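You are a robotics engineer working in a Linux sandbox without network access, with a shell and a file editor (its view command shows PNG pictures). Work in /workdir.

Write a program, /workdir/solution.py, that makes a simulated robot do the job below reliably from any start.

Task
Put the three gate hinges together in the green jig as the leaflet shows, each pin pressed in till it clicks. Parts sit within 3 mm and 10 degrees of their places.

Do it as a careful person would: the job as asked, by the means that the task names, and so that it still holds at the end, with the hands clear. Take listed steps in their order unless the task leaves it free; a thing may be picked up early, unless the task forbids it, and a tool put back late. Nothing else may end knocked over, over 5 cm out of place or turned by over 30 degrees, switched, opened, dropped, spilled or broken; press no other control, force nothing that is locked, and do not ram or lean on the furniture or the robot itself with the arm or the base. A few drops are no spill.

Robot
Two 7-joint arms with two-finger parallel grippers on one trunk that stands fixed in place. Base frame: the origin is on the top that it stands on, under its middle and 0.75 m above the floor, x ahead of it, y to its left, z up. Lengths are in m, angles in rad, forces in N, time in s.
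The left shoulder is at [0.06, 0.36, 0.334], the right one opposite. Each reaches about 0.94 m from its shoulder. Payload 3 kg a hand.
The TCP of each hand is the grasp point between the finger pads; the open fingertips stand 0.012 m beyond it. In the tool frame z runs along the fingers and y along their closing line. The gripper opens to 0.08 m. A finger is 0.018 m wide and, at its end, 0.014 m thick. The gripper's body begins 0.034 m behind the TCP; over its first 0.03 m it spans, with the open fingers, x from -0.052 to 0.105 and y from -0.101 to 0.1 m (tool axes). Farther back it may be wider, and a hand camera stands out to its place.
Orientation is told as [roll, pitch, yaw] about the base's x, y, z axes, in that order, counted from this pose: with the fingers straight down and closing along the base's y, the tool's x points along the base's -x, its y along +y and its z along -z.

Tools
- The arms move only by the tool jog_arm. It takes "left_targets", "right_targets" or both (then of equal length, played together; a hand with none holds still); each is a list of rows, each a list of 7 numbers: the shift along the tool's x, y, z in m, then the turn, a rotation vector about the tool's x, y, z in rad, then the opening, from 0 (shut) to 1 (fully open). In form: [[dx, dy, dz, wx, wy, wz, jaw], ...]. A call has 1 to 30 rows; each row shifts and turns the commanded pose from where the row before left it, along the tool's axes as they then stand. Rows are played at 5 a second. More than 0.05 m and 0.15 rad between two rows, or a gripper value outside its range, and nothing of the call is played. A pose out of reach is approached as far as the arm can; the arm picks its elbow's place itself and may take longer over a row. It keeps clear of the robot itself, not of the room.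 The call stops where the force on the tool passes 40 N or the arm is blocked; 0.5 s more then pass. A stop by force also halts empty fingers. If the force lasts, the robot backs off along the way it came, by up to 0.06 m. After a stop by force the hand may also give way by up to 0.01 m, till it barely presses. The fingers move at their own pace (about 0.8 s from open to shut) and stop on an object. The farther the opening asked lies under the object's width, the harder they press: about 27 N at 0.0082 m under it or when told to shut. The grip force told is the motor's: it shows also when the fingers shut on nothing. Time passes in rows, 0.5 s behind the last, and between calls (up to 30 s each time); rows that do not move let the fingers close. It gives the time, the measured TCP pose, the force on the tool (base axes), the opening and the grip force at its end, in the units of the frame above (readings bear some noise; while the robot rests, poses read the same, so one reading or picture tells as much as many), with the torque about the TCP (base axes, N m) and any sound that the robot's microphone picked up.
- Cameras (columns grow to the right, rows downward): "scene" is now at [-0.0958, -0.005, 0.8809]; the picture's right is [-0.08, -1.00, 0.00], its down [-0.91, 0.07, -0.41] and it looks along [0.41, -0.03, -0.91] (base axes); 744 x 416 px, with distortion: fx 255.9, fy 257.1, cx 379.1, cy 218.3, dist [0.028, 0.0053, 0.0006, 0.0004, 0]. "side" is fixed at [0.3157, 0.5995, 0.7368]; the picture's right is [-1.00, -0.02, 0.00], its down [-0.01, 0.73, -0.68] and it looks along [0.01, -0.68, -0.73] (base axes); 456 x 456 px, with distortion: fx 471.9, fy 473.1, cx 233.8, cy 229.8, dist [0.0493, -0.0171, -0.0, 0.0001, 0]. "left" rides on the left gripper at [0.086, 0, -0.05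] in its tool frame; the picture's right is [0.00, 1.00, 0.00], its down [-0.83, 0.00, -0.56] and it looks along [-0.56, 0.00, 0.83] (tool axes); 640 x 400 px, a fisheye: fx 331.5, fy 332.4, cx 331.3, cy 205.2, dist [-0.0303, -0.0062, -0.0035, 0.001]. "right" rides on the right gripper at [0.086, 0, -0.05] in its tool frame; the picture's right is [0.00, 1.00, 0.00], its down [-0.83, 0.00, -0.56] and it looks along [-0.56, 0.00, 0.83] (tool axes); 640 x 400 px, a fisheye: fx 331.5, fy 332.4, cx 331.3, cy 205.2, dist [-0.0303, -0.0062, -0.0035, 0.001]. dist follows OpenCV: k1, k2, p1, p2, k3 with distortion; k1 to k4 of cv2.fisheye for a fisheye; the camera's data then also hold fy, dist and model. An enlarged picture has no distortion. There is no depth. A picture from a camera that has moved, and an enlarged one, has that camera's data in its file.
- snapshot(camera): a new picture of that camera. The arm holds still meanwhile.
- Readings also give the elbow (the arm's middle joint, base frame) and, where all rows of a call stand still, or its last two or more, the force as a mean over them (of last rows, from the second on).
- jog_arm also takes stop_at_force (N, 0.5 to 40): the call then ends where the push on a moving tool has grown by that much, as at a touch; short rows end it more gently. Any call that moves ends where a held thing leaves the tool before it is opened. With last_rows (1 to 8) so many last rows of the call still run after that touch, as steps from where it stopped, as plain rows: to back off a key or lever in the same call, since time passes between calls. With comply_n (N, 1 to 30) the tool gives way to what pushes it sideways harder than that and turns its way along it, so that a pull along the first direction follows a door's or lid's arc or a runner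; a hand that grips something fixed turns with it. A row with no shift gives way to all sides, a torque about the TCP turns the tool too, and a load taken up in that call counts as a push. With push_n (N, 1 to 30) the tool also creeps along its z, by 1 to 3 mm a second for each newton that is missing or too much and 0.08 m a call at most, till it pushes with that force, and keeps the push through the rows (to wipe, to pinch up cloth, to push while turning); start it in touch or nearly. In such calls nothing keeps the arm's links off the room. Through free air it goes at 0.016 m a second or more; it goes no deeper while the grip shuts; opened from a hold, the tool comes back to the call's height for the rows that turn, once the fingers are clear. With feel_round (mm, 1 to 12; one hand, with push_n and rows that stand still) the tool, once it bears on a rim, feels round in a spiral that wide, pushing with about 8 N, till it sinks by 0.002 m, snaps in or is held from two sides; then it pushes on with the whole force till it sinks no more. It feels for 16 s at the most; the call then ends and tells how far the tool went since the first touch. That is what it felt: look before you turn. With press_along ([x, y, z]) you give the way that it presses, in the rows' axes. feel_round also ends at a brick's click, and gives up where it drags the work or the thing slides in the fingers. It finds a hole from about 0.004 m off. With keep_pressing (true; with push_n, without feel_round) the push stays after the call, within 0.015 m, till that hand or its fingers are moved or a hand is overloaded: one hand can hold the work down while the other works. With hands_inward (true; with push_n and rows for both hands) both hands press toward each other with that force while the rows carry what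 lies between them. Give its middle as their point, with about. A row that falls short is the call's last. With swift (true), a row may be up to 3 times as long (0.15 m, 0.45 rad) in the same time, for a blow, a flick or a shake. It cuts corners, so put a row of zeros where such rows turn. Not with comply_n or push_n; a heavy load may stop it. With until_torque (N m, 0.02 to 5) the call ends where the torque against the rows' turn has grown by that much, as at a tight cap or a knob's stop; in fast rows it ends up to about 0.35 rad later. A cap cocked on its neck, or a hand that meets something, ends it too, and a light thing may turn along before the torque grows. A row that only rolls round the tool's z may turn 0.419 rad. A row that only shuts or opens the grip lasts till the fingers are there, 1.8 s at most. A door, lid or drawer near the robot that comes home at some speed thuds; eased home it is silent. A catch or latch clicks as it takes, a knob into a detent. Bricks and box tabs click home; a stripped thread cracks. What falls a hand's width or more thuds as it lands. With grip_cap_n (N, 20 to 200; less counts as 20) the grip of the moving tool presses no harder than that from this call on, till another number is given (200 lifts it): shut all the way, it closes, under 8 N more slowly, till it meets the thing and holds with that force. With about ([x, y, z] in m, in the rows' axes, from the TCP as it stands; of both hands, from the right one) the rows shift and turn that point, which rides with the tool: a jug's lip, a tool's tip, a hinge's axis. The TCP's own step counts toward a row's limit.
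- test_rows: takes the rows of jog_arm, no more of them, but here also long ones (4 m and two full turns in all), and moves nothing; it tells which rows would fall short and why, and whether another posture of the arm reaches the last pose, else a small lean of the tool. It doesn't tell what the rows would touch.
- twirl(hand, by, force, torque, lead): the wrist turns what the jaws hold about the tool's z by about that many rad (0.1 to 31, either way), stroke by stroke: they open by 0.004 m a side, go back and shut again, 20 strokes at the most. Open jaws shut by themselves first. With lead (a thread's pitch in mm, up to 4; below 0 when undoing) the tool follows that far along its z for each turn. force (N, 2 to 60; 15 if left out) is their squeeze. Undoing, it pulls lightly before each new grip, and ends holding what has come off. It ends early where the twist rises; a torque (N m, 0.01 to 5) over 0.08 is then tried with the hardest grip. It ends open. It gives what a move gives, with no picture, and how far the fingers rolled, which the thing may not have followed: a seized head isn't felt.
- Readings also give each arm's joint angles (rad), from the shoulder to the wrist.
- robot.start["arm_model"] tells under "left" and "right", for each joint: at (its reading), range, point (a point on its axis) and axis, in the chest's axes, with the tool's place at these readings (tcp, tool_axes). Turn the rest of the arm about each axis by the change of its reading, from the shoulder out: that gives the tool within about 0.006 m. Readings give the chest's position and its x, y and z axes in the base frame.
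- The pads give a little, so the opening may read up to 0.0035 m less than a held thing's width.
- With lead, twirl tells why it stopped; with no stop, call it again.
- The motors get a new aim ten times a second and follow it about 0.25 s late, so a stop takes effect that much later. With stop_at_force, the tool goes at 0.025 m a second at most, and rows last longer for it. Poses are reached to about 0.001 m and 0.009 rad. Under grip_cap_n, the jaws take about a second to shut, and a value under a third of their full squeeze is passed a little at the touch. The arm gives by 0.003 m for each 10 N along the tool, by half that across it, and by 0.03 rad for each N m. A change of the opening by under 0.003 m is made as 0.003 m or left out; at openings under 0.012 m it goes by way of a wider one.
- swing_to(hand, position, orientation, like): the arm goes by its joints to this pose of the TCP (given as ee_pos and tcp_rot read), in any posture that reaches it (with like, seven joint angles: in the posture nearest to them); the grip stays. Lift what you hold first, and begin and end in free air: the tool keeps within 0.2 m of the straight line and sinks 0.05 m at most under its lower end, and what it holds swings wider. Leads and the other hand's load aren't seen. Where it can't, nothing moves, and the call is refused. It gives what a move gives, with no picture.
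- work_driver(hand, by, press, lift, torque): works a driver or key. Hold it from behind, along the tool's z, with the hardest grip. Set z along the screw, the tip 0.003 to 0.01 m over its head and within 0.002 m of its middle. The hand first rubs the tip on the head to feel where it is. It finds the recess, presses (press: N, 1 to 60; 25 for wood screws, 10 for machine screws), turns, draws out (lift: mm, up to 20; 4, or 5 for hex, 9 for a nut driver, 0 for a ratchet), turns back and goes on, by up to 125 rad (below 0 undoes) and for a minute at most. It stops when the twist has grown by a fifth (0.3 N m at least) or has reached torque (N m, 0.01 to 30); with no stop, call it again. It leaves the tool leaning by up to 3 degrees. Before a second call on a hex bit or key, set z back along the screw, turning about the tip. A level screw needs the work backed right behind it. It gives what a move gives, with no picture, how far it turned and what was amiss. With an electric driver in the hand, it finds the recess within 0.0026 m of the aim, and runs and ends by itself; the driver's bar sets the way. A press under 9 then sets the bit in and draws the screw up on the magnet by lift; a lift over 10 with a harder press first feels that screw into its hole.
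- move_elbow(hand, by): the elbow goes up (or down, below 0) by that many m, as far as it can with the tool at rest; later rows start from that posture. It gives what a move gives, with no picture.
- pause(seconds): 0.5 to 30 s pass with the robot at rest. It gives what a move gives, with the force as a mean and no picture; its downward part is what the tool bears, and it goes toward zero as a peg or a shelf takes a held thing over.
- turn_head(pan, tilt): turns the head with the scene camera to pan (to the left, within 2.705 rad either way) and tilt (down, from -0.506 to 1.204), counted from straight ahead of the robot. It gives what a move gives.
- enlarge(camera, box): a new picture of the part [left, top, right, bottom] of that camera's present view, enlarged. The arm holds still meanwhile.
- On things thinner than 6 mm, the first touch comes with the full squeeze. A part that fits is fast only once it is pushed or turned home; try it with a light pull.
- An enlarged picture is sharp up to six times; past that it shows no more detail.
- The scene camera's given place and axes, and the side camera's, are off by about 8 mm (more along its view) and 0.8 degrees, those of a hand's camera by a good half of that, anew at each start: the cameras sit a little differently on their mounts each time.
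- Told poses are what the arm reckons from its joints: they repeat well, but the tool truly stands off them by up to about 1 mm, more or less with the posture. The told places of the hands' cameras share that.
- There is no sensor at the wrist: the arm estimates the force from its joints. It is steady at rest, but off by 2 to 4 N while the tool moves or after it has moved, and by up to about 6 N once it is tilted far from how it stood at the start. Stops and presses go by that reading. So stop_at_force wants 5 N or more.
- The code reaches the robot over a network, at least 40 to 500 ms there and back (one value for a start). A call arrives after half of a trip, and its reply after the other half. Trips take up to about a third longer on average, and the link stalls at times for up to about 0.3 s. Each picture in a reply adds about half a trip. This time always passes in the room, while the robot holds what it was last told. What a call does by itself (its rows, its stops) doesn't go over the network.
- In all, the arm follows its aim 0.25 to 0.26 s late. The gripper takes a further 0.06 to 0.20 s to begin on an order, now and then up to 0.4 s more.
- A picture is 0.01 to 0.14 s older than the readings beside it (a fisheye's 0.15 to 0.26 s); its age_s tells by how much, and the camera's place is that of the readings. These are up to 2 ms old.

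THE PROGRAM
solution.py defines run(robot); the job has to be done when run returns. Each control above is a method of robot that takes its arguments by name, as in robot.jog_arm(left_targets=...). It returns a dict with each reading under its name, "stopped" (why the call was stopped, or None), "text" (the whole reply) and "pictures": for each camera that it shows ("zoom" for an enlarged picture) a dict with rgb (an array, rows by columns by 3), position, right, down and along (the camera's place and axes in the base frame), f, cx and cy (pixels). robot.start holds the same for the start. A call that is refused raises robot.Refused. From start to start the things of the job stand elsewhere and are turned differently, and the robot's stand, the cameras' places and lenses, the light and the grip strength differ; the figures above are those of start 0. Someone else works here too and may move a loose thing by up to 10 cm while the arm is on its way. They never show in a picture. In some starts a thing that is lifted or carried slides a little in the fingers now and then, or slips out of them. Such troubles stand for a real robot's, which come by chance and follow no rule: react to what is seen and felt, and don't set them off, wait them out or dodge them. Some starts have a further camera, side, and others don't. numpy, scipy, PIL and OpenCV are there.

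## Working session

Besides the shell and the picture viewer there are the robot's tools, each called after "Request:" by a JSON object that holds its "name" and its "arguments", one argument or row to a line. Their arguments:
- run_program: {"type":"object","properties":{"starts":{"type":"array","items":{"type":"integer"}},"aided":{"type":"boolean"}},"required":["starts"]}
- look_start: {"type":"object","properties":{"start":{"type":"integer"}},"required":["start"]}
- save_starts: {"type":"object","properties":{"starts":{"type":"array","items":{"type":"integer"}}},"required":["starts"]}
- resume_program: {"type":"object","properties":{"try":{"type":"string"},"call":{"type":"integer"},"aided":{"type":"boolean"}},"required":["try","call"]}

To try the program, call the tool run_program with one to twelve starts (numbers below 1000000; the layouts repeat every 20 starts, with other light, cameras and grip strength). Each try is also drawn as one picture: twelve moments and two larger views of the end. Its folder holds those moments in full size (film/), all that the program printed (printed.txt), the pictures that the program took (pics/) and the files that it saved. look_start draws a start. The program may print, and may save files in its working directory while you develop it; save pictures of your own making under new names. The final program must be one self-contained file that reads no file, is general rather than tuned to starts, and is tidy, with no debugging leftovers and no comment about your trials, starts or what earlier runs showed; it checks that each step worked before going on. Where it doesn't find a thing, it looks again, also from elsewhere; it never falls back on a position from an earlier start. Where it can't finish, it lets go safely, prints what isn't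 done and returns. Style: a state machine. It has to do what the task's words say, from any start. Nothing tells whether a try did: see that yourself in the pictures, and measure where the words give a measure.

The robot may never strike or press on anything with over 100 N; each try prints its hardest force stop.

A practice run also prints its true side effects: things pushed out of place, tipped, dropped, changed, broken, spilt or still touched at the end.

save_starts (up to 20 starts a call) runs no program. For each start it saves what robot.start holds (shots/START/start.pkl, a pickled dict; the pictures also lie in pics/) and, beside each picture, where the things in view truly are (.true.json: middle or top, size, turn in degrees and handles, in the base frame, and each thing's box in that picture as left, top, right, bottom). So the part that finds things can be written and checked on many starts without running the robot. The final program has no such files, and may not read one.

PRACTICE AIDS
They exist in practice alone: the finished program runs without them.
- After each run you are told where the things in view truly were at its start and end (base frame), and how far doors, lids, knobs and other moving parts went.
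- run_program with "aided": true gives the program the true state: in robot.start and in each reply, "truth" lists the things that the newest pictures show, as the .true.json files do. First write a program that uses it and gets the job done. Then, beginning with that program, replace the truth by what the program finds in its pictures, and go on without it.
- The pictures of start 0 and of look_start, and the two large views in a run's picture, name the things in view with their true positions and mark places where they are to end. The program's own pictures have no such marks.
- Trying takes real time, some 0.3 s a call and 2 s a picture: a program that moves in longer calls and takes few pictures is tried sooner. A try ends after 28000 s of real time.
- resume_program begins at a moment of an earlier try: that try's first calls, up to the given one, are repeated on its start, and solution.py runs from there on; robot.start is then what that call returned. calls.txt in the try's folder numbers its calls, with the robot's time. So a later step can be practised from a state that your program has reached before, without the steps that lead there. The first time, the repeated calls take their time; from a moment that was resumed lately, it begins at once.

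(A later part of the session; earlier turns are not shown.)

```bash
cd /workdir && wc -l src/*.py && cat src/f_shape.py && cat dev.sh build.sh
```

```text
   16 src/a_head.py
   74 src/b_geom.py
   98 src/c_kin.py
  135 src/d_space.py
  101 src/e_rig.py
   71 src/f_shape.py
  262 src/g_things.py
  194 src/h_sight.py
  139 src/h_sweep.py
  123 src/i_pilot.py
  184 src/j_scout.py
  424 src/k_job.py
 1821 total


# ---------------------------------------------------------------- shapes

RAY_STEPS = np.geomspace(0.001, 0.16, 44)


class Shape:
    """The edges and the solid pieces of a thing, in its own frame.

    Seen side on, rings show as short strokes: they get fewer points then, and the sides of rods get more."""

    def __init__(self, side_on=False):
        self.edges, self.solids, self.rods, self.balls = [], [], [], []
        self.ring_thinning, self.side_count = (3, 28) if side_on else (1, 12)

    def line(self, a, b, count=12):
        a, b = np.array(a, float), np.array(b, float)
        self.edges.append(np.c_[np.linspace(a, b, count + 2)[1:-1], np.tile(unit(b - a), (count, 1))])

    def frame(self, corners, count=12):
        for a, b in zip(corners, np.roll(corners, 1, 0)):
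            self.line(a, b, count)

    def ring(self, radius, z, centre=(0, 0), gap=0.0, count=48):
        count //= self.ring_thinning
        angle = gap + (np.arange(count) + 0.5) * 2 * (np.pi - gap) / count
        out = np.c_[np.cos(angle), np.sin(angle), 0 * angle]
        self.edges.append(np.c_[(*centre, z) + radius * out, np.cross(UP, out)])

    def slab(self, low, high):
        def inside(points, margin):
            return np.all([(axis > a - margin) & (axis < b + margin) for axis, a, b in zip(points, low, high)], axis=0)
        self.solids.append(inside)

    def rod(self, radius, low, high, centre=(0, 0), bore=-1.0, outlined=True):
        def inside(points, margin):
            x, y, z = points
            out = np.sqrt((x - centre[0]) ** 2 + (y - centre[1]) ** 2)
            return (out < radius + margin) & (out > bore - margin) & (z > low - margin) & (z < high + margin)
        self.solids.append(inside)
        if outlined:
            self.rods.append((radius, low, high, np.array(centre)))

    def ball(self, radius, z):
        def inside(points, margin):
            return points[0] ** 2 + points[1] ** 2 + (points[2] - z) ** 2 < (radius + margin) ** 2
        self.solids.append(inside)
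        self.balls.append((radius, z * UP))

    def outline(self, eye):
        """Points and directions of the edges, with the silhouettes seen from eye."""
        extra = Shape()
        for radius, low, high, centre in self.rods:
            dx, dy = eye[:2] - centre
            spread = np.arccos(min(1.0, radius / np.hypot(dx, dy)))
            for angle in np.arctan2(dy, dx) + np.array([-spread, spread]):
                side = centre + radius * np.array([np.cos(angle), np.sin(angle)])
                extra.line((*side, low), (*side, high), self.side_count)
        for radius, centre in self.balls:
            toward, near = unit(eye - centre), radius / np.linalg.norm(eye - centre)
            across = unit(np.cross(toward, (0.01, 0.02, 1)))
            out = turn(np.outer(np.arange(40) * np.pi / 20, toward)) @ across
            extra.edges.append(np.c_[centre + radius * (near * toward + np.sqrt(1 - near ** 2) * out), np.cross(toward, out)])
        edges = np.concatenate(self.edges + extra.edges)
        return edges[:, :3], edges[:, 3:]

    def hides(self, points, eye, margin):
        """Which points lie behind this shape, grown by margin."""
        rays = np.ascontiguousarray(points.T[..., None] + unit(eye - points).T[..., None] * RAY_STEPS)
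        return np.any([inside(rays, margin) for inside in self.solids], axis=(0, 2))
#!/bin/bash
cd /workdir; ./build.sh src/[a-k]_*.py harness2.py "$@" harness.py && python3 -c "import solution"
#!/bin/bash
cd /workdir; cat "$@" > solution.py
```

```bash
cd /workdir && cat src/a_head.py src/b_geom.py src/c_kin.py src/d_space.py src/e_rig.py
```

```text
"""Assemble three lift-off gate hinges in their jig."""

from collections import namedtuple
from enum import Enum, auto
from itertools import product

import cv2
import numpy as np
from scipy.ndimage import gaussian_filter1d, maximum_filter1d, minimum_filter1d
from scipy.optimize import least_squares, linear_sum_assignment
from scipy.spatial.transform import Rotation

HANDS = ("left", "right")
OTHER = {"left": "right", "right": "left"}
UP = np.array([0.0, 0.0, 1.0])
MM = 0.001


# ---------------------------------------------------------------- poses

POINTING_DOWN = np.diag([-1.0, 1.0, -1.0])


def unit(v):
    return v / (np.linalg.norm(v, axis=-1, keepdims=True) + 1e-12)


def wrap(angle):
    return (angle + np.pi) % (2 * np.pi) - np.pi


def turn(rotvec):
    return Rotation.from_rotvec(rotvec).as_matrix()


def about_z(angle):
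    return turn(np.multiply.outer(angle, UP))


def transposed(m):
    return np.swapaxes(m, -1, -2)


def pose(place=(0, 0, 0), axes=np.eye(3)):
    result = np.eye(4)
    result[:3, :3], result[:3, 3] = axes, place
    return result


def standing(x, y, z, yaw=0.0):
    return pose((x, y, z), about_z(yaw))


def tool_down(place, yaw, pitch=0.0):
    return pose(place, about_z(yaw) @ POINTING_DOWN @ turn((0, pitch, 0)))


def shifted(frame, by):
    return pose(by) @ frame


def inverse(frame):
    return np.linalg.inv(frame)


def apply(frame, points):
    return np.asarray(points) @ frame[:3, :3].T + frame[:3, 3]


def yaw_of(frame):
    return np.arctan2(frame[1, 0], frame[0, 0])


def lean_of(frame):
    return np.arccos(np.clip(frame[2, 2], -1, 1))


def difference(a, b):
    """Shift and turn that lead from pose a to pose b, in the outer axes."""
    return np.r_[b[:3, 3] - a[:3, 3], Rotation.from_matrix(b[:3, :3] @ a[:3, :3].T).as_rotvec()]


def apart(a, b):
    """The level distance between two frames."""
    return np.linalg.norm(a[:2, 3] - b[:2, 3])


def nudged(frame, step):
    """The pose shifted and turned about its own origin, in the outer axes."""
    return pose(frame[:3, 3] + step[:3], turn(step[3:]) @ frame[:3, :3])


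# ---------------------------------------------------------------- arm model

LINK_A = (0, 0, 0, 0.0825, -0.0825, 0, 0.088)
LINK_D = (0.333, 0, 0.316, 0, 0.384, 0, 0)
LINK_TWIST = turn(np.outer((0, -1, 1, 1, -1, 1, 1), (np.pi / 2, 0, 0)))
TOOL_LENGTH = 0.207
ARM_FOOT = {"left": np.array([0.06, 0.36, 0.001]), "right": np.array([0.06, -0.36, 0.001])}
JOINT_SIGN = {"left": np.array([-1, 1, -1, -1, -1, -1, -1]), "right": np.array([1, 1, 1, -1, 1, -1, 1])}
JOINT_ZERO = {"left": np.array([0, 0, 0, 0, 0, np.pi, -np.pi / 4]),
              "right": np.array([0, 0, 0, 0, 0, np.pi, np.pi / 4])}
JOINT_LOW = np.array([-2.862, -1.727, -2.862, 0.105, -2.862, -0.575, -3.647])
JOINT_HIGH = np.array([2.862, 1.727, 2.862, 3.036, 2.862, 3.124, 2.076])

# Balls (x, y, z, radius) that cover the seven links and the gripper's body.
LINK_BALLS = (
    [(0, -.075, 0, .055), (0, -.03, 0, .058), (0, -.04, -.06, .055), (0, -.015, -.11, .057), (0, 0, -.16, .057)],
    [(0, 0, .03, .058), (0, 0, .075, .055), (0, -.06, .04, .055), (0, -.11, .015, .057), (0, -.16, 0, .057)],
    [(0, 0, -.1, .057), (.02, .01, -.055, .055), (.0825, .06, 0, .053), (.0825, .025, 0, .055)],
    [(0, 0, .025, .055), (0, 0, .06, .053), (-.0825, .1, 0, .056), (-.06, .055, .015, .054)],
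    [(0, 0, -.22, .056), (0, .035, -.18, .045), (0, .07, -.13, .036), (0, .085, -.09, .034),
     (0, .09, -.05, .036), (0, .08, 0, .048), (0, .04, 0, .048)],
    [(0, 0, .005, .049), (.045, 0, .005, .047), (.088, .04, 0, .043), (.088, -.01, 0, .045)],
    [(0, 0, .075, .044), (.04, .04, .083, .026), (.058, .058, .083, .022)],
    [(0, y, -.088, .031) for y in (-.074, -.037, 0, .037, .074)]
    + [(0, y, -.058, .024) for y in (-.08, -.053, -.027, 0, .027, .053, .08)]
    + [(0, -.091, -.046, .014), (0, .091, -.046, .014), (-.029, 0, -.058, .024), (.029, 0, -.058, .024)]
    + [(.096, -.012, -.045, .009), (.096, .012, -.045, .009), (.093, 0, -.064, .02), (.06, 0, -.075, .018)],
)
BALL_LINK = np.array([link for link, balls in enumerate(LINK_BALLS, 1) for _ in balls])
BALLS = np.array([ball for balls in LINK_BALLS for ball in balls])


def link_frames(hand, joints):
    """Frames of the foot, the links and the tool, for each row of joint angles."""
    angles = np.atleast_2d(joints) * JOINT_SIGN[hand] + JOINT_ZERO[hand]
    frames = np.tile(pose(ARM_FOOT[hand]), (len(angles), 9, 1, 1))
    step = np.tile(np.eye(4), (len(angles), 1, 1))
    for i, twist in enumerate(LINK_TWIST):
        step[:, :3, :3] = twist @ about_z(angles[:, i])
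        step[:, :3, 3] = twist @ (LINK_A[i], 0, LINK_D[i])
        frames[:, i + 1] = frames[:, i] @ step
    frames[:, 8] = frames[:, 7] @ standing(0, 0, TOOL_LENGTH, np.pi - JOINT_ZERO[hand][6])
    return frames


def postures(hand, tool, count=72):
    """Joint angles that put the tool at a pose, sampled along the last joint."""
    sign, zero = JOINT_SIGN[hand], JOINT_ZERO[hand]
    t7 = np.linspace(JOINT_LOW[6], JOINT_HIGH[6], count) * sign[6] + zero[6]
    axes6 = tool[:3, :3] @ about_z(zero[6] - np.pi) @ transposed(LINK_TWIST[6] @ about_z(t7))
    wrist = tool[:3, 3] - TOOL_LENGTH * tool[:3, 2] - LINK_A[6] * axes6[:, :, 0]
    back = np.einsum("nji,nj->ni", axes6, ARM_FOOT[hand] + LINK_D[0] * UP - wrist)
    upper, fore = np.hypot(LINK_D[2], LINK_A[3]), np.hypot(LINK_D[4], LINK_A[3])
    cosine = (upper ** 2 + fore ** 2 - (back ** 2).sum(1)) / (2 * upper * fore)
    t4 = (np.arccos(np.clip(cosine, -1, 1)) - np.pi
          - np.arctan2(LINK_A[3], LINK_D[2]) - np.arctan2(LINK_A[3], LINK_D[4]))
    elbow = LINK_TWIST[3] @ about_z(t4)
    shoulder = np.einsum("nji,j->ni", elbow, (-LINK_A[3], 0, -LINK_D[2])) - (LINK_A[4], LINK_D[4], 0)
    sine = back[:, 2] / shoulder[:, 0]
    reached = (np.abs(cosine) < 1) & (np.abs(sine) < 1)
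    middle, found = (JOINT_LOW + JOINT_HIGH) / 2, []
    first = np.arcsin(np.clip(sine, -1, 1))
    for t5 in (first, np.pi - first):
        t6 = np.arctan2(shoulder[:, 1], shoulder[:, 0] * np.cos(t5)) - np.arctan2(back[:, 1], back[:, 0])
        axes3 = axes6 @ transposed(elbow @ LINK_TWIST[4] @ about_z(t5) @ LINK_TWIST[5] @ about_z(t6))
        for side in (1, -1):
            t1 = np.arctan2(side * axes3[:, 1, 2], side * axes3[:, 0, 2])
            t2 = side * np.arccos(np.clip(axes3[:, 2, 2], -1, 1))
            t3 = np.arctan2(side * axes3[:, 2, 1], -side * axes3[:, 2, 0])
            joints = wrap((np.stack([t1, t2, t3, t4, t5, t6, t7], 1) - zero) * sign - middle) + middle
            found.append(joints[reached & (joint_room(joints) > 0)])
    return np.concatenate(found)


def joint_room(joints):
    return np.minimum(joints - JOINT_LOW, JOINT_HIGH - joints).min(-1)


def glide(hand, joints, goals):
    """Postures along straight tool moves (one goal for each row of joints), by least joint motion."""
    joints = np.atleast_2d(joints)
    goals = np.broadcast_to(goals, (len(joints), 4, 4))

    def gap(tools):
        twist = Rotation.from_matrix(goals[:, :3, :3] @ transposed(tools[:, :3, :3])).as_rotvec()
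        return np.c_[goals[:, :3, 3] - tools[:, :3, 3], twist]

    steps = 2 + int((np.abs(gap(link_frames(hand, joints)[:, 8])) / ((0.01,) * 3 + (0.1,) * 3)).max())
    track = [joints]
    for left in [*range(steps, 0, -1), 1]:
        frames = link_frames(hand, track[-1])
        axes = frames[:, 1:8, :3, 2] * JOINT_SIGN[hand][:, None]
        rates = np.concatenate([np.cross(axes, frames[:, 8:, :3, 3] - frames[:, 1:8, :3, 3]), axes], 2)
        weights = np.linalg.solve(transposed(rates) @ rates + 1e-6 * np.eye(6), gap(frames[:, 8])[..., None] / left)
        track.append(track[-1] + (rates @ weights)[..., 0])
    return np.stack(track, 1)


# ---------------------------------------------------------------- free space

SELF_PAIRS = np.nonzero((BALL_LINK[:, None] <= 2) & (BALL_LINK[None] >= 5)
                        | (BALL_LINK[:, None] == 5) & (BALLS[:, None, 2] < -0.1) & (BALL_LINK[None] == 8))
MOVING = BALL_LINK >= 3
GAP_ROBOT, GAP_THINGS, GAP_JOINT = 0.023, 0.004, 0.04

# The robot keeps a wide sleeve round each forearm free of the other arm and of the head's mast.
SLEEVE = np.array([(0, 0, z, 0.122) for z in (0, -0.06, -0.12, -0.19, -0.26)])
FOOT_DRUM, FOOT_RADIUS = (0.052, 0.36, 0.124), 0.094
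MAST = np.linspace((0, 0, 0.1, -0.006), (-0.07, 0, 0.6, -0.006), 10)


def block(frame, low, high):
    """An obstacle: a box between two corners in the given frame."""
    low, high = np.array(low, float), np.array(high, float)
    return frame @ pose((low + high) / 2), (high - low) / 2


FIXTURES = [
    block(pose(), (-0.11, -0.024, 0), (0.074, 0.024, 0.097)),
    block(pose(), (-0.05, -0.05, 0), (0.05, 0.05, 0.05)),
    block(pose((0, 0, 0.09), turn((0, -0.14, 0))), (-0.025, -0.025, 0), (0.025, 0.025, 0.9)),
    block(pose((-0.1, 0, 0.9)), (-0.08, -0.1, -0.08), (0.08, 0.1, 0.1)),
]


def finger_balls(opening):
    return np.array([(0, side * (opening / 2 + out), z, radius) for side in (-1, 1)
                     for out, z, radius in ((.007, -.001, .009), (.009, -.012, .011), (.016, -.025, .013))])


def ball_places(frames, links, balls):
    frames = frames[:, links]
    return np.einsum("nkij,kj->nki", frames[..., :3, :3], balls[:, :3]) + frames[..., :3, 3]


def box_gaps(places, radii, boxes):
    """Least distance between balls and boxes, for each row of places."""
    least = np.full(len(places), np.inf)
    for frame, half in boxes:
        outside = np.abs((places - frame[:3, 3]) @ frame[:3, :3]) - half
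        gaps = np.linalg.norm(np.maximum(outside, 0), axis=2) + np.minimum(outside.max(2), 0) - radii
        least = np.minimum(least, gaps.min(1))
    return least


def ball_gaps(places, radii, balls):
    """Least distance between moving balls and fixed ones, for each row of places."""
    squares = (places ** 2).sum(2)[..., None] + (balls[:, :3] ** 2).sum(1) - 2 * places @ balls[:, :3].T
    return ((np.sqrt(np.abs(squares)) - balls[:, 3]).min(2) - radii).min(1)


def foot_gaps(places, radii):
    """Least distance between balls and the drums that the robot keeps free round the feet of its arms."""
    out = np.hypot(places[..., 0] - FOOT_DRUM[0], np.abs(places[..., 1]) - FOOT_DRUM[1]) - FOOT_RADIUS
    return (np.hypot(np.maximum(out, 0), np.maximum(places[..., 2] - FOOT_DRUM[2], 0)) - radii).min(1)


class Space:
    """Where one arm may go while the other stands still; without other_joints, as if that were away.

    extra are the balls that ride on the tool: its fingers and its load. A bolder arm goes nearer to things."""

    def __init__(self, hand, other_joints, boxes, extra, boldness=3.0):
        self.hand, self.boxes, self.extra, self.boldness = hand, FIXTURES + boxes, extra, boldness
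        self.other = MAST
        if other_joints is not None:
            frames = link_frames(OTHER[hand], other_joints)
            links, balls = np.r_[BALL_LINK, [5] * len(SLEEVE), 8], np.r_[BALLS, SLEEVE, [(0, 0, 0, 0.06)]]
            self.other = np.r_[MAST, np.c_[ball_places(frames, links, balls)[0], balls[:, 3]]]

    def slack(self, joints):
        """How much more room than needed each posture leaves (below 0: too little)."""
        joints = np.atleast_2d(joints)
        frames = link_frames(self.hand, joints)
        places, radii = ball_places(frames, BALL_LINK, BALLS), BALLS[:, 3]
        a, b = SELF_PAIRS
        own = (np.linalg.norm(places[:, a] - places[:, b], axis=2) - radii[a] - radii[b]).min(1)
        feet = foot_gaps(places[:, MOVING], radii[MOVING])
        places = np.concatenate([places[:, MOVING], ball_places(frames, [8] * len(self.extra), self.extra)], 1)
        radii = np.r_[radii[MOVING], self.extra[:, 3]]
        arms = ball_gaps(places, radii, self.other)
        sleeve = ball_gaps(ball_places(frames, [5] * len(SLEEVE), SLEEVE), SLEEVE[:, 3], self.other)
        things = np.minimum(box_gaps(places, radii, self.boxes), (places[..., 2] - radii).min(1))
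        return np.min([np.min([own, feet, arms, sleeve], axis=0) - GAP_ROBOT, self.boldness * (things - GAP_THINGS),
                       0.25 * (joint_room(joints) - GAP_JOINT)], axis=0)

    def route(self, start, goal, tries=900):
        """Postures between which the joints may move straight; None where there is no way."""
        ends = np.array([start, goal])
        end_slack = self.slack(ends)
        end_tools = link_frames(self.hand, ends)[:, 8, :3, 3]

        def clear(way):
            away = np.linalg.norm(link_frames(self.hand, way)[:, None, 8, :3, 3] - end_tools, axis=2)
            wanted = np.minimum((end_slack - 0.002 + 0.1 * away).min(1), 0.012)
            return (self.slack(way) >= wanted).all()

        def straight(a, b):
            way = np.linspace(a, b, 3 + int(np.abs(b - a) @ (12, 12, 12, 12, 6, 6, 4)))
            return clear(way[1::4]) and clear(way)

        def length(way):
            return (np.linalg.norm(np.diff(way, axis=0) * (1, 1, 1, 1, .6, .6, .3), axis=1) + 0.1).sum()

        if straight(start, goal):
            return [goal]
        random, trees, ways = np.random.default_rng(0), ([[start]], [[goal]]), []
        for attempt in range(tries):
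            via = start + (goal - start) * random.uniform() + random.normal(size=7) * random.uniform(0.05, 0.25 + attempt / tries)
            if not clear(via[None]):
                continue
            links = []
            for tree in trees:
                nearest = tree[:1] + sorted(tree[1:], key=lambda way: length([way[-1], via]))[:3]
                link = next((way + [via] for way in nearest if straight(way[-1], via)), None)
                if link:
                    tree.append(link)
                    links.append(link)
            if len(links) == 2:
                ways.append(links[0] + links[1][-2::-1])
            if len(ways) >= 8:
                break
        if not ways:
            return None
        way, i = min(ways, key=length), 1
        while i < len(way) - 1:
            if straight(way[i - 1], way[i + 1]):
                del way[i]
            else:
                i += 1
        return way[1:]


# ---------------------------------------------------------------- robot

FULL_OPENING = 0.08
REST_POSTURES = np.array([(a, -0.45, heading - a, 2.0, 0, 1.55, 0)
                          for a, heading in ((0, 0), (.3, 0), (-.3, 0), (.6, 0), (-.6, 0), (1., 0), (-1., 0))])


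class Trouble(Exception):
    """A step did not go as intended."""


class Slipped(Trouble):
    """The part is no longer between the fingers."""


class Rig:
    """The two arms, moved in the base frame."""

    def __init__(self, robot):
        self.robot, self.reading = robot, robot.start
        self.aim, self.clicked = {hand: FULL_OPENING for hand in HANDS}, False

    def call(self, tool, **arguments):
        try:
            reply = getattr(self.robot, tool)(**arguments)
        except self.robot.Refused as refusal:
            raise Trouble(f"{tool} was refused: {refusal}") from None
        if "left_ee_pos" in reply:
            self.reading = reply
        self.clicked |= any(sound in str(reply.get("heard")) for sound in ("snap", "click"))
        if "left the tool" in (reply["stopped"] or ""):
            raise Slipped("the part slipped out of the fingers")
        return reply

    def tool(self, hand):
        axes = Rotation.from_euler("xyz", self.reading[hand + "_tcp_rot"]).as_matrix()
        return pose(self.reading[hand + "_ee_pos"], axes @ POINTING_DOWN)

    def joints(self, hand):
        return np.array(self.reading[hand + "_joint angles"])

    def opening(self, hand):
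        return self.reading[hand + "_gripper_width"]

    def play(self, hand, rows, tool="jog_arm", **options):
        jaw = float(np.clip(self.aim[hand] / FULL_OPENING, 0, 1))
        return self.call(tool, **{hand + "_targets": [[*map(float, row), jaw] for row in rows]}, **options)

    def rows(self, hand, goals, strides):
        """Rows, no longer than the strides, that lead the tool straight from pose to pose."""
        tool, rows = self.tool(hand), []
        for goal, stride in zip(goals, np.broadcast_to(strides, len(goals))):
            gap = difference(tool, goal)
            count = 1 + int(max(np.linalg.norm(gap[:3]) / stride, np.linalg.norm(gap[3:]) / 0.1))
            axes = turn(np.outer(np.arange(count) / count, gap[3:])) @ tool[:3, :3]
            rows.extend(np.c_[gap[:3] @ axes, gap[3:] @ axes] / count)
            tool = goal
        return rows

    def jog(self, hand, *goals, strides=0.01, **options):
        return self.play(hand, self.rows(hand, goals, strides), **options)

    def reaches(self, hand, goal):
        return "fall short" not in self.play(hand, self.rows(hand, [goal], 0.02), "test_rows")["text"]

    def push_down(self, hand, force):
        down = -UP @ self.tool(hand)[:3, :3]
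        self.play(hand, np.zeros((8, 6)), push_n=force, press_along=down.tolist())

    def set_opening(self, hand, opening):
        self.aim[hand] = opening
        self.play(hand, np.zeros((1, 6)))

    def swing(self, hand, joints):
        """Move the joints straight to a posture, in pieces short enough for the robot to accept.

        Gives how far the joints ended from it."""
        way = np.linspace(self.joints(hand), joints, 25)
        tools = link_frames(hand, way)[:, 8]
        done, end = 0, len(way) - 1
        while done < end:
            places = tools[done:end + 1, :3, 3]
            stray = np.linalg.norm(places - np.linspace(places[0], places[-1], len(places)), axis=1).max()
            if stray > 0.15 or places[:, 2].min() < places[[0, -1], 2].min() - 0.035:
                end -= 1
                continue
            angles = Rotation.from_matrix(tools[end, :3, :3] @ POINTING_DOWN).as_euler("xyz")
            try:
                reply = self.call("swing_to", hand=hand, position=tools[end, :3, 3].tolist(),
                                  orientation=angles.tolist(), like=way[end].tolist())
            except Trouble as trouble:
                if isinstance(trouble, Slipped) or end == done + 1 or np.abs(way[end] - way[done]).max() < 0.25:
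                    raise
                end = done + max(1, (end - done) // 3)
                continue
            if reply["stopped"]:
                raise Trouble(reply["stopped"])
            done, end = end, len(way) - 1
        return np.abs(self.joints(hand) - joints).max()
```

```bash
cd /workdir && cat src/g_things.py src/h_sight.py
```

```text
# ---------------------------------------------------------------- the things of the job

SIZES = ("small", "medium", "large")
BARREL_RADIUS = np.array([10.5, 12.0, 13.5]) * MM
BARREL_HEIGHT = np.array([42.0, 49.0, 56.0]) * MM
BLADE_REACH = np.array([52.5, 61.0, 69.5]) * MM
BLADE_THICKNESS = 4 * MM
PIN_RADIUS = np.array([6.0, 7.0, 8.0]) * MM
PIN_LENGTH, PIN_DEPTH, WASHER_HEIGHT = 52 * MM, 22 * MM, 5 * MM
PLATE_TOP, SOCKET_TOP, BOARD_TOP, PIN_BLOCK_TOP, POST_TOP = 12 * MM, 28 * MM, 11 * MM, 27 * MM, 20 * MM
JIG_HALF, PIN_BLOCK_HALF = np.array([0.065, 0.13]), np.array([0.09, 0.022])
SOCKETS = np.array([(-0.015, y) for y in (0.085, 0.0, -0.085)])
FINGER_WIDTH, FINGERTIP = 18 * MM, 12 * MM
LEAFLET_HALF_WIDTH, LEAFLET_LENGTH, LEAFLET_LEAN = 0.21, 0.306, np.radians(30)

# A way to hold a part: the width between the fingers and the poses of the tool, in the part's frame, that serve alike.
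Grip = namedtuple("Grip", "cost width tools")


def rectangle(x0, x1, y0, y1, z):
    return np.array([(x0, y0, z), (x1, y0, z), (x1, y1, z), (x0, y1, z)])


def gripper_shape(opening):
    shape = Shape()
    shape.slab((-0.022, -0.104, -0.1), (0.022, 0.104, -0.035))
    for side in (-1, 1):
        for inner, outer, back, front in ((0.0005, 0.015, -0.011, 0.0125), (0.009, 0.028, -0.04, -0.008)):
            low, high = sorted(side * (opening / 2 + np.array([inner, outer])))
            shape.slab((-0.0105, low, back), (0.0105, high, front))
    return shape


def jig_shape():
    """The jig, with x along its slots."""
    shape = Shape()
    x, y = JIG_HALF - 1.25 * MM
    shape.frame(rectangle(-x, x, -y, y, PLATE_TOP), 24)
    shape.slab((-x, -y, 0), (x, y, PLATE_TOP))
    for centre, radius in zip(SOCKETS, BARREL_RADIUS):
        for wider, z in ((5.6, SOCKET_TOP), (2.0, SOCKET_TOP), (0.46, SOCKET_TOP - 1.5 * MM), (5.6, PLATE_TOP)):
            shape.ring(radius + wider * MM, z, centre, gap=0.45, count=40)
        shape.rod(radius + 5.6 * MM, PLATE_TOP, SOCKET_TOP, centre, bore=radius + 2 * MM)
        near, far = centre[0] + 35.9 * MM, centre[0] + 50.05 * MM
        for side in (-1, 1):
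            low, high = sorted(centre[1] + side * np.array([4.54, 8.07]) * MM)
            for z in (PLATE_TOP, 23 * MM):
                shape.frame(rectangle(near, far, low, high, z), 4)
            shape.slab((near, low - 2 * MM * (side > 0), 0), (far, high + 2 * MM * (side < 0), 20 * MM))
            shape.slab((near, low, 0), (far, high, 23 * MM))
    return shape


def leaflet_shape():
    """The leaflet on its stand, with x away from the reader: the sheet and its three darkest drawings."""
    shape, face = Shape(), pose(axes=turn((0, LEAFLET_LEAN, 0)))
    for corners, count in (([(210, 3), (-210, 3), (-210, 305), (210, 305)], 16),
                           ([(-107, 13), (-160, 13), (-160, 118), (-107, 118)], 9),
                           ([(195, 203), (163, 217), (104, 184), (135, 170)], 6),
                           ([(92, 68), (5, 24), (-47, 44), (5, 24)], 6)):
        shape.frame(apply(face, np.insert(corners, 0, 0, axis=1) * MM), count)
    return shape


def barrel_shape(size, upper, notch=0.0, side_on=False):
    shape, radius, height = Shape(side_on), BARREL_RADIUS[size], BARREL_HEIGHT[size]
    bore = PIN_RADIUS[size] + 0.2 * MM
    shape.ring(radius, 0.5 * MM, gap=notch)
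    if upper:
        shape.rod(radius, 0.5 * MM, height - 0.9 * MM)
        shape.ring(radius, height - 0.9 * MM, gap=notch)
        shape.ball(0.61 * radius, height + 2.5 * MM + 0.515 * radius)
    else:
        shape.rod(radius, 0.5 * MM, height - 0.5 * MM, bore=bore + 0.8 * MM)
        shape.ring(radius - 0.1 * MM, height - 0.3 * MM, gap=notch)
        shape.ring(bore + 0.8 * MM, height, count=36)
        shape.ring(bore, height - 0.8 * MM, count=24)
    return shape


def with_blade(shape, size):
    """The shape with a leaf's blade added, along x."""
    start, end, low, high = BARREL_RADIUS[size], BLADE_REACH[size] - 0.2 * MM, 0.3 * MM, BARREL_HEIGHT[size] - 0.35 * MM
    for y in (-1.95 * MM, 1.95 * MM):
        shape.line((start, y, low), (end, y, low), 16)
        shape.line((start, y, high), (end, y, high), 20)
        shape.line((end, y, low), (end, y, high), shape.side_count)
    for z in (low, high):
        shape.line((end, -2 * MM, z), (end, 2 * MM, z), 4)
    shape.slab((start - MM, -1.95 * MM, 0), (end, 1.95 * MM, high))
    return shape


def pin_shape(size, in_block=False, side_on=False):
    shape, radius = Shape(side_on), PIN_RADIUS[size]
    foot = PIN_BLOCK_TOP - BOARD_TOP if in_block else 0.7 * MM
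    shape.rod(radius, foot, PIN_LENGTH - MM)
    shape.ring(radius + 1.5 * MM * in_block, foot)
    shape.ring(radius, PIN_LENGTH - MM)
    shape.ring(radius - MM, PIN_LENGTH)
    return shape


def washer_shape(size):
    shape, radius, bore = Shape(), BARREL_RADIUS[size], PIN_RADIUS[size] + 0.3 * MM
    shape.rod(radius, 0, WASHER_HEIGHT - 0.4 * MM, bore=bore + 0.6 * MM, outlined=False)
    shape.ring(radius, 0.35 * MM)
    shape.ring(radius, WASHER_HEIGHT - 0.4 * MM)
    shape.ring(bore + 0.6 * MM, WASHER_HEIGHT, count=36)
    shape.ring(bore, WASHER_HEIGHT - 0.6 * MM, count=24)
    return shape


class Part:
    """A loose part: what it is, where it belongs in the jig and where it was last seen.

    Its frame has z along its axis, from its foot. core is its shape as stored, less a blade. It enters its seat
    depth above it, and goes down without force till stand_off above it."""

    def __init__(self, kind, size):
        self.kind, self.size, self.name = kind, size, f"{SIZES[size]} {kind}"
        self.frame, self.home, self.seated = None, None, False
        self.tries, self.bad_grips, self.false_leads = 0, set(), []
        self.radius, self.height, self.reach, self.stand_off = BARREL_RADIUS[size], BARREL_HEIGHT[size], 0.0, 0.0
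        self.store_level, shoulder = BOARD_TOP, PLATE_TOP + BARREL_HEIGHT[size]
        if kind == "pin":
            self.shape, self.core = pin_shape(size), pin_shape(size, in_block=True)
            self.radius, self.height, self.grip_level = PIN_RADIUS[size], PIN_LENGTH, PIN_LENGTH - 6 * MM
            level, self.depth, self.stand_off = shoulder - PIN_DEPTH, PIN_DEPTH, 5 * MM
        elif kind == "washer":
            self.shape = self.core = washer_shape(size)
            self.height, self.grip_level, self.store_level = WASHER_HEIGHT, WASHER_HEIGHT / 2, POST_TOP
            level, self.depth, self.stand_off = shoulder, PIN_LENGTH - PIN_DEPTH, 3 * MM
        else:
            upper = kind == "upper leaf"
            self.shape, self.core = with_blade(barrel_shape(size, upper, 0.2), size), barrel_shape(size, upper)
            self.reach, self.grip_level = BLADE_REACH[size], self.height - (5 if upper else 8) * MM
            self.height += upper * (2.5 * MM + 1.125 * self.radius)
            level = shoulder + WASHER_HEIGHT if upper else PLATE_TOP
            self.depth = PIN_LENGTH - PIN_DEPTH - WASHER_HEIGHT if upper else SOCKET_TOP - PLATE_TOP
        self.seat = standing(*SOCKETS[size], level, np.pi * (kind == "upper leaf"))
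        # A round part shares edges with the part below its seat, so more of it has to be seen there.
        self.convincing = 0.42 if self.reach else 0.52

    def hang_heights(self):
        """How far above its seat the part may have got stuck."""
        return np.arange(0, self.depth if self.kind == "washer" else 13 * MM, 4 * MM)

    def stored(self):
        """Whether the part stands where it was laid out."""
        known = self.frame is not None and self.home is not None
        return known and apart(self.frame, self.home) < 5 * MM and lean_of(self.frame) < 0.3

    def upright(self, frame):
        return standing(*apply(frame, self.grip_level * UP) - self.grip_level * UP, yaw_of(frame))

    def corners(self, frame):
        r = self.radius
        points = [*rectangle(-r, r, -r, r, 0), *rectangle(-r, r, -r, r, self.height)]
        return apply(frame, points + [(self.reach, 0, 0), (self.reach, 0, self.grip_level)])

    def boxes(self):
        r = self.radius
        boxes = [block(self.frame, (-r, -r, 0), (r, r, self.height))]
        if self.reach:
            boxes.append(block(self.frame, (0, -2 * MM, 0), (self.reach, 2 * MM, BARREL_HEIGHT[self.size])))
        return boxes

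    def balls(self, in_hand):
        """Balls in the tool's frame that cover the part while it is held."""
        r = self.radius
        levels = np.linspace(min(r, self.height) / 2, self.height - min(r, self.height) / 2, 3)
        middles = [(x, 0, z) for x in np.linspace(0, self.reach - r / 2, 4 if self.reach else 1) for z in levels]
        return np.c_[apply(in_hand, middles), np.full(len(middles), 1.1 * r)]

    def grips(self):
        """The ways to hold the part, handiest first."""
        def tools(out, spins, lean, short=(0, 0, 0)):
            return [standing(out, 0, self.grip_level, np.radians(spin))
                    @ pose(axes=POINTING_DOWN @ turn((0, np.radians(lean), 0))) @ pose(short) for spin in spins]

        round_about = range(0, 360, 15)
        if self.kind == "pin":
            return [Grip(abs(lean) / 25, 2 * self.radius, tools(0, round_about, lean)) for lean in (0, -10, 10, -20, 20)]
        if self.kind == "washer" and not self.stored():
            return [Grip(abs(lean) / 8, 2 * self.radius, tools(0, round_about, lean, (0, 0, -(10.2 + abs(lean) / 7) * MM)))
                    for lean in (0, -8, 8)]
        if self.kind == "washer":
            return [Grip(abs(lean) / 25 + 60 * out, 2 * self.radius, tools(0, round_about, lean, (out, 0, -7.5 * MM)))
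                    for lean, out in ((0, 0), (-8, 0), (8, 0), (-16, 0), (16, 0), (-16, 4 * MM), (-21, 5 * MM))]
        grips = [Grip(abs(by) / 300 + abs(lean) / 25 + 0.8 * (side == 0), 2 * self.radius, tools(0, [side + by], lean))
                 for side, turns in ((180, (0, -15, 15, -30, 30)), (0, (0, -30, 30)))
                 for by in turns for lean in (0, -10, 10)]
        grips += [Grip(0.4 + 20 * out + abs(lean) / 25, BLADE_THICKNESS, tools(out, [side], lean))
                  for out in (self.radius + 15 * MM, self.reach - 11 * MM) for side in (180, 0) for lean in (0, -10, 10)]
        return sorted(grips, key=lambda grip: grip.cost)


class Bench:
    """What is known of the things on the top."""

    def __init__(self):
        self.parts = [Part(kind, size) for kind in ("lower leaf", "pin", "washer", "upper leaf") for size in range(3)]
        self.jig_shape, self.jig, self.leaflet, self.pin_block = jig_shape(), None, None, None
        self.surveyed = False

    def stack(self, size):
        return [part for part in self.parts if part.size == size and part.seated]

    def place_jig(self, frame):
        self.jig = frame
        for part in self.parts:
            if part.seated:
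                part.frame = frame @ part.seat

    def note(self, part, frame):
        """Note where a part was seen (None: nowhere), and whether that is its place in the jig."""
        part.frame, part.seated = frame, False
        if frame is not None:
            gap = difference(self.jig @ part.seat, frame)
            turned = part.reach and np.linalg.norm(gap[3:]) > np.radians(6)
            part.seated = np.linalg.norm(gap[:2]) < 2.5 * MM and abs(gap[2]) < 2 * MM and not turned

    def room_for_washers(self):
        """How near the washers on the pin board are to the foot of an arm."""
        washers = [part.frame for part in self.parts if part.kind == "washer" and part.stored()]
        if self.pin_block is None or not washers:
            return np.inf
        return min(apart(frame, pose(foot)) for frame in washers for foot in ARM_FOOT.values())

    def shift_pin_board(self, by):
        self.pin_block = shifted(self.pin_block, by)
        for part in self.parts:
            if not part.reach and part.home is not None:
                if part.stored():
                    part.frame = shifted(part.frame, by)
                part.home = shifted(part.home, by)

    def boxes(self, without=()):
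        """The obstacles for the arms; where the things are not known yet, the room that they may take."""
        known = [part for part in self.parts if part.frame is not None]
        side = max([0.58] + [0.115 - part.frame[1, 3] for part in known])
        boxes = [block(pose(), (-1, -2, 0), (1, -side, 2)), block(pose(), (0.63, -1, 0), (1, 1, 2))]
        if self.leaflet is None:
            boxes.append(block(pose(), (0.1, -1, 0), (1, 1, 0.28)))
        else:
            face = self.leaflet @ pose(axes=turn((0, LEAFLET_LEAN, 0)))
            boxes.append(block(face, (-0.005, -LEAFLET_HALF_WIDTH - 0.005, 0), (0.05, LEAFLET_HALF_WIDTH + 0.005, LEAFLET_LENGTH)))
        if not self.surveyed:
            boxes.append(block(pose(), (0.1, -1, 0), (1, 1, 0.09)))
        if self.pin_block is not None:
            boxes.append(block(self.pin_block, (*-PIN_BLOCK_HALF, 0), (*PIN_BLOCK_HALF, PIN_BLOCK_TOP)))
        if self.jig is not None:
            boxes.append(block(self.jig, (*-JIG_HALF, 0), (*JIG_HALF, PLATE_TOP)))
        return boxes + [box for part in known if part not in without for box in part.boxes()]

    def screens(self, near, without=()):
        """The shapes that may hide something at the place near."""
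        return [(part.shape, part.frame) for part in self.parts if part.frame is not None and part not in without
                and np.linalg.norm(part.frame[:2, 3] - near[:2, 3]) < 0.12]


# ---------------------------------------------------------------- fitting shapes to pictures

DIRECTIONS = 12


def camera_pose(picture):
    axes = Rotation.from_matrix(np.array([picture[k] for k in ("right", "down", "along")], float).T)
    return pose(picture["position"], axes.as_matrix())


def sample(image, pixels):
    pixels = np.asarray(pixels, np.float32)
    values = cv2.remap(image, pixels[..., 0], pixels[..., 1], cv2.INTER_LINEAR, borderMode=cv2.BORDER_REPLICATE)
    return values.astype(np.float32)


def edge_maps(image):
    """For each direction of an edge's normal, how clearly each pixel shows such an edge (0 to 1)."""
    image = cv2.GaussianBlur(np.sqrt(image.astype(np.float32) + 10), (0, 0), 0.6)
    gx, gy = (cv2.Sobel(image, cv2.CV_32F, 1 - i, i, scale=1 / 8) for i in range(2))
    xx, xy, yy = (gx * gx).sum(2), (gx * gy).sum(2), (gy * gy).sum(2)
    size = np.sqrt(xx + yy) + 1e-6
    clear = size / (size + 0.08 + cv2.blur(size, (7, 7)))
    angle = np.arange(DIRECTIONS, dtype=np.float32)[:, None, None] * np.float32(np.pi / DIRECTIONS)
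    along = (xx * np.cos(angle) ** 2 + xy * np.sin(2 * angle) + yy * np.sin(angle) ** 2) / size ** 2
    along *= along
    return clear * (along * along * along - 0.15)


class View:
    """A picture from a hand camera, with the pose that the arm reckons for it."""

    def __init__(self, picture, told_mount, mount, opening):
        self.image = np.ascontiguousarray(picture["rgb"], np.uint8)
        self.tool = camera_pose(picture) @ inverse(told_mount)
        self.mount, self.opening = mount, opening
        self.focal = np.array([picture["f"], picture.get("fy", picture["f"])])
        self.centre = np.array([picture["cx"], picture["cy"]])
        self.fisheye = picture["dist"] if picture.get("model") == "fisheye" else None
        self.size = np.array(self.image.shape[1::-1])

    @property
    def camera(self):
        return self.tool @ self.mount

    def pixels(self, points):
        """Where points, given in the camera's frame, show in the picture."""
        if self.fisheye is None:
            return points[..., :2] / np.maximum(points[..., 2:], 1e-3) * self.focal + self.centre
        out = np.linalg.norm(points[..., :2], axis=-1, keepdims=True) + 1e-9
        angle = np.arctan2(out, points[..., 2:])
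        bent = angle * np.polyval([*self.fisheye[::-1], 1], angle ** 2)
        return points[..., :2] * bent / out * self.focal + self.centre

    def holds(self, pixels, border=3):
        return ((pixels > border) & (pixels < self.size - 1 - border)).all(-1)


class Trace:
    """The edges of a shape that a view shows, if the shape stands at a given frame."""

    def __init__(self, view, shape, frame, screens):
        self.view = view
        camera = view.camera
        eye = apply(inverse(frame), camera[:3, 3])
        points, ways = shape.outline(eye)
        local = inverse(camera) @ frame
        shown = np.flatnonzero(view.holds(view.pixels(apply(local, points))))
        shown = shown[~shape.hides(points[shown], eye, -0.1 * MM)]
        for other, place in [*screens, (gripper_shape(view.opening), view.tool)]:
            into = inverse(place) @ frame
            shown = shown[~other.hides(apply(into, points[shown]), apply(into, eye), 0.0)]
        self.shown, self.points, self.ways = shown, points[shown], ways[shown]
        self.scale = view.focal[0] / np.median(np.linalg.norm(points - eye, axis=1))

    def pixels(self, local):
        return self.view.pixels(apply(local, self.points))

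    def normals(self, local):
        way = self.view.pixels(apply(local, self.points + 0.1 * MM * self.ways)) - self.pixels(local)
        return unit(way[:, ::-1] * (1, -1))

    def offsets(self, local, reach):
        """How far across each edge point the picture shows an edge (pixels), and how clearly."""
        if not len(self.points):
            return np.zeros(0), np.zeros(0)
        pixels, normals = self.pixels(local), self.normals(local)
        reach = max(reach * self.scale, 0.9)
        pace = max(1.0, reach / 6)
        steps = pace * np.arange(-int(2.5 * reach / pace) - 5, int(2.5 * reach / pace) + 6)
        across = pixels[:, None] + steps[:, None] * normals[:, None]
        along = normals[:, None, ::-1] * (1, -1) * max(0.8, 0.2 * MM * self.scale)
        profile = sum(sample(self.view.image, across + k * along) for k in range(-2, 3)) / 5
        profile = gaussian_filter1d(profile, 1.0, axis=1, mode="nearest")
        slope = np.linalg.norm(np.gradient(profile, axis=1), axis=2) / np.sqrt(profile.mean(2) + 10)
        before, at, after = slope[:, :-2], slope[:, 1:-1], slope[:, 2:]
        floor = minimum_filter1d(slope, 9, axis=1)[:, 1:-1]
        rise = (at - floor) * ((at > before) & (at >= after))
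        clear = rise ** 2 / (rise ** 2 + (0.1 + 0.15 * maximum_filter1d(slope, 9, axis=1)[:, 1:-1]) ** 2)
        places = steps[1:-1] + pace * np.clip((after - before) / (4 * at - 2 * before - 2 * after + 1e-9), -1, 1)
        best = np.arange(len(pixels)), (clear * np.exp(-0.5 * (places / reach) ** 2)).argmax(1)
        return places[best], clear[best]


def settle(traces, locals_of, values, spreads, reaches=(0.8 * MM, 0.5 * MM, 0.3 * MM, 0.2 * MM)):
    """Adjust values till the traces lie on edges; locals_of(values) gives their frames in the cameras.

    Values are expected within spreads of zero. Gives them with the share of edge points that is borne out."""
    values = np.array(values, float)
    for reach in reaches:
        rows, gaps, weights, widths = [], [], [], []
        trials = [locals_of(values + step) for step in np.diag(np.full(len(values), 1e-5))]
        for i, (trace, local) in enumerate(zip(traces, locals_of(values))):
            gap, clear = trace.offsets(local, reach)
            moves = np.stack([trace.pixels(trial[i]) for trial in trials], 2) - trace.pixels(local)[..., None]
            rows.append(np.einsum("ni,nij->nj", trace.normals(local), moves) / 1e-5 / trace.scale)
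            gaps.append(gap / trace.scale)
            weights.append(clear)
            widths.append(np.full(len(gap), 0.6 / trace.scale))
        rows, gaps, weights, widths = map(np.concatenate, (rows, gaps, weights, widths))
        step = np.zeros(len(values))
        for narrowing in (1.0, 0.7, 0.5, 0.5):
            width = np.maximum(reach * narrowing, widths)
            weight = weights / (1 + ((gaps - rows @ step) / width) ** 2) ** 2 / (4 * width) ** 2
            normal = rows.T @ (weight[:, None] * rows) + np.diag(spreads ** -2.0)
            step = np.linalg.solve(normal, rows.T @ (weight * gaps) - values / spreads ** 2)
        values = values + step
    borne = weights * np.exp(-0.5 * ((gaps - rows @ step) / np.maximum(0.15 * MM, widths)) ** 2)
    return values, borne.sum() / max(len(borne), 30)


def likely_shifts(traces, locals_of, spreads, grain, count):
    """The few sets of values, within about twice their spreads, that best lay the traces on edges."""
    origin, random, tables = np.zeros(len(spreads)), np.random.default_rng(0), []
    trials = [locals_of(step * 0.1) for step in np.diag(spreads)]
    for i, (trace, local) in enumerate(zip(traces, locals_of(origin))):
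        shrink = min(1.0, 1 / (grain * trace.scale))
        maps = edge_maps(cv2.resize(trace.view.image, None, fx=shrink, fy=shrink, interpolation=cv2.INTER_AREA))
        normals, pixels = trace.normals(local), trace.pixels(local)
        layer = np.round(np.arctan2(normals[:, 1], normals[:, 0]) * DIRECTIONS / np.pi).astype(int) % DIRECTIONS
        moves = np.stack([trace.pixels(trial[i]) - pixels for trial in trials]) * 10 * shrink
        tables.append((np.pad(maps, ((0, 0), (1, 1), (1, 1))), layer, (pixels + 0.5) * shrink + 1, moves))

    def merits(shifts):
        total = 0.0
        for maps, layer, pixels, moves in tables:
            places = (pixels + np.tensordot(shifts, moves, 1)).astype(int)
            columns, rows = np.clip(places[..., 0], 0, maps.shape[2] - 1), np.clip(places[..., 1], 0, maps.shape[1] - 1)
            total = total + maps[layer, rows, columns].sum(1)
        return total / max(30, sum(len(table[1]) for table in tables)) - 0.004 * (shifts ** 2).sum(1)

    moves = np.concatenate([table[3] for table in tables], 1).reshape(len(spreads), -1)
    metric = moves @ moves.T / max(1, moves.shape[1] / 2)
    blur = np.linalg.cholesky(np.linalg.inv(metric + np.eye(len(spreads))))
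    shifts = random.normal(size=(4000, len(spreads))) * random.uniform(0.3, 1.5, (4000, 1))
    for keep, wander in ((200, 2.0), (100, 1.0), (60, 0.5)):
        shifts = shifts[np.argsort(-merits(shifts))[:keep]]
        near = np.repeat(shifts, 10, 0)
        shifts = np.r_[shifts, near + wander * random.normal(size=near.shape) @ blur.T]
    found = []
    for shift in shifts[np.argsort(-merits(shifts))]:
        if len(found) < count and all((shift - other) @ metric @ (shift - other) > 1 for other in found):
            found.append(shift)
    return [shift * spreads for shift in found]


def locate(views, shape, frame, spreads, screens=(), pivot=None, grain=0.7 * MM):
    """The frame near the given one in which the views best show the shape, and how well they do (0 to 1).

    spreads tell how far off it may be: three shifts along, then three turns about, the axes of the pivot."""
    spreads, pivot = np.maximum(spreads, 1e-6), pose(frame[:3, 3]) if pivot is None else pivot
    on_pivot = inverse(pivot) @ frame

    def placed(values):
        return pivot @ pose(values[:3], turn(values[3:])) @ on_pivot

    def locals_of(values):
        return [inverse(view.camera) @ placed(values) for view in views]

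    def traces_at(values):
        return [Trace(view, shape, placed(values), screens) for view in views]

    origin = np.zeros(6)
    traces = traces_at(origin)
    if sum(len(trace.points) for trace in traces) < 10:
        return frame, 0.0
    fits = [settle(traces_at(values), locals_of, values, spreads)
            for values in likely_shifts(traces, locals_of, spreads, grain, 4)]
    fits.append(settle(traces, locals_of, origin, spreads))
    values, _ = max(fits, key=lambda fit: fit[1] - 0.004 * ((fit[0] / spreads) ** 2).sum())
    values, share = settle(traces_at(values), locals_of, values, spreads, (0.3 * MM, 0.2 * MM, 0.2 * MM))
    return placed(values), share
```

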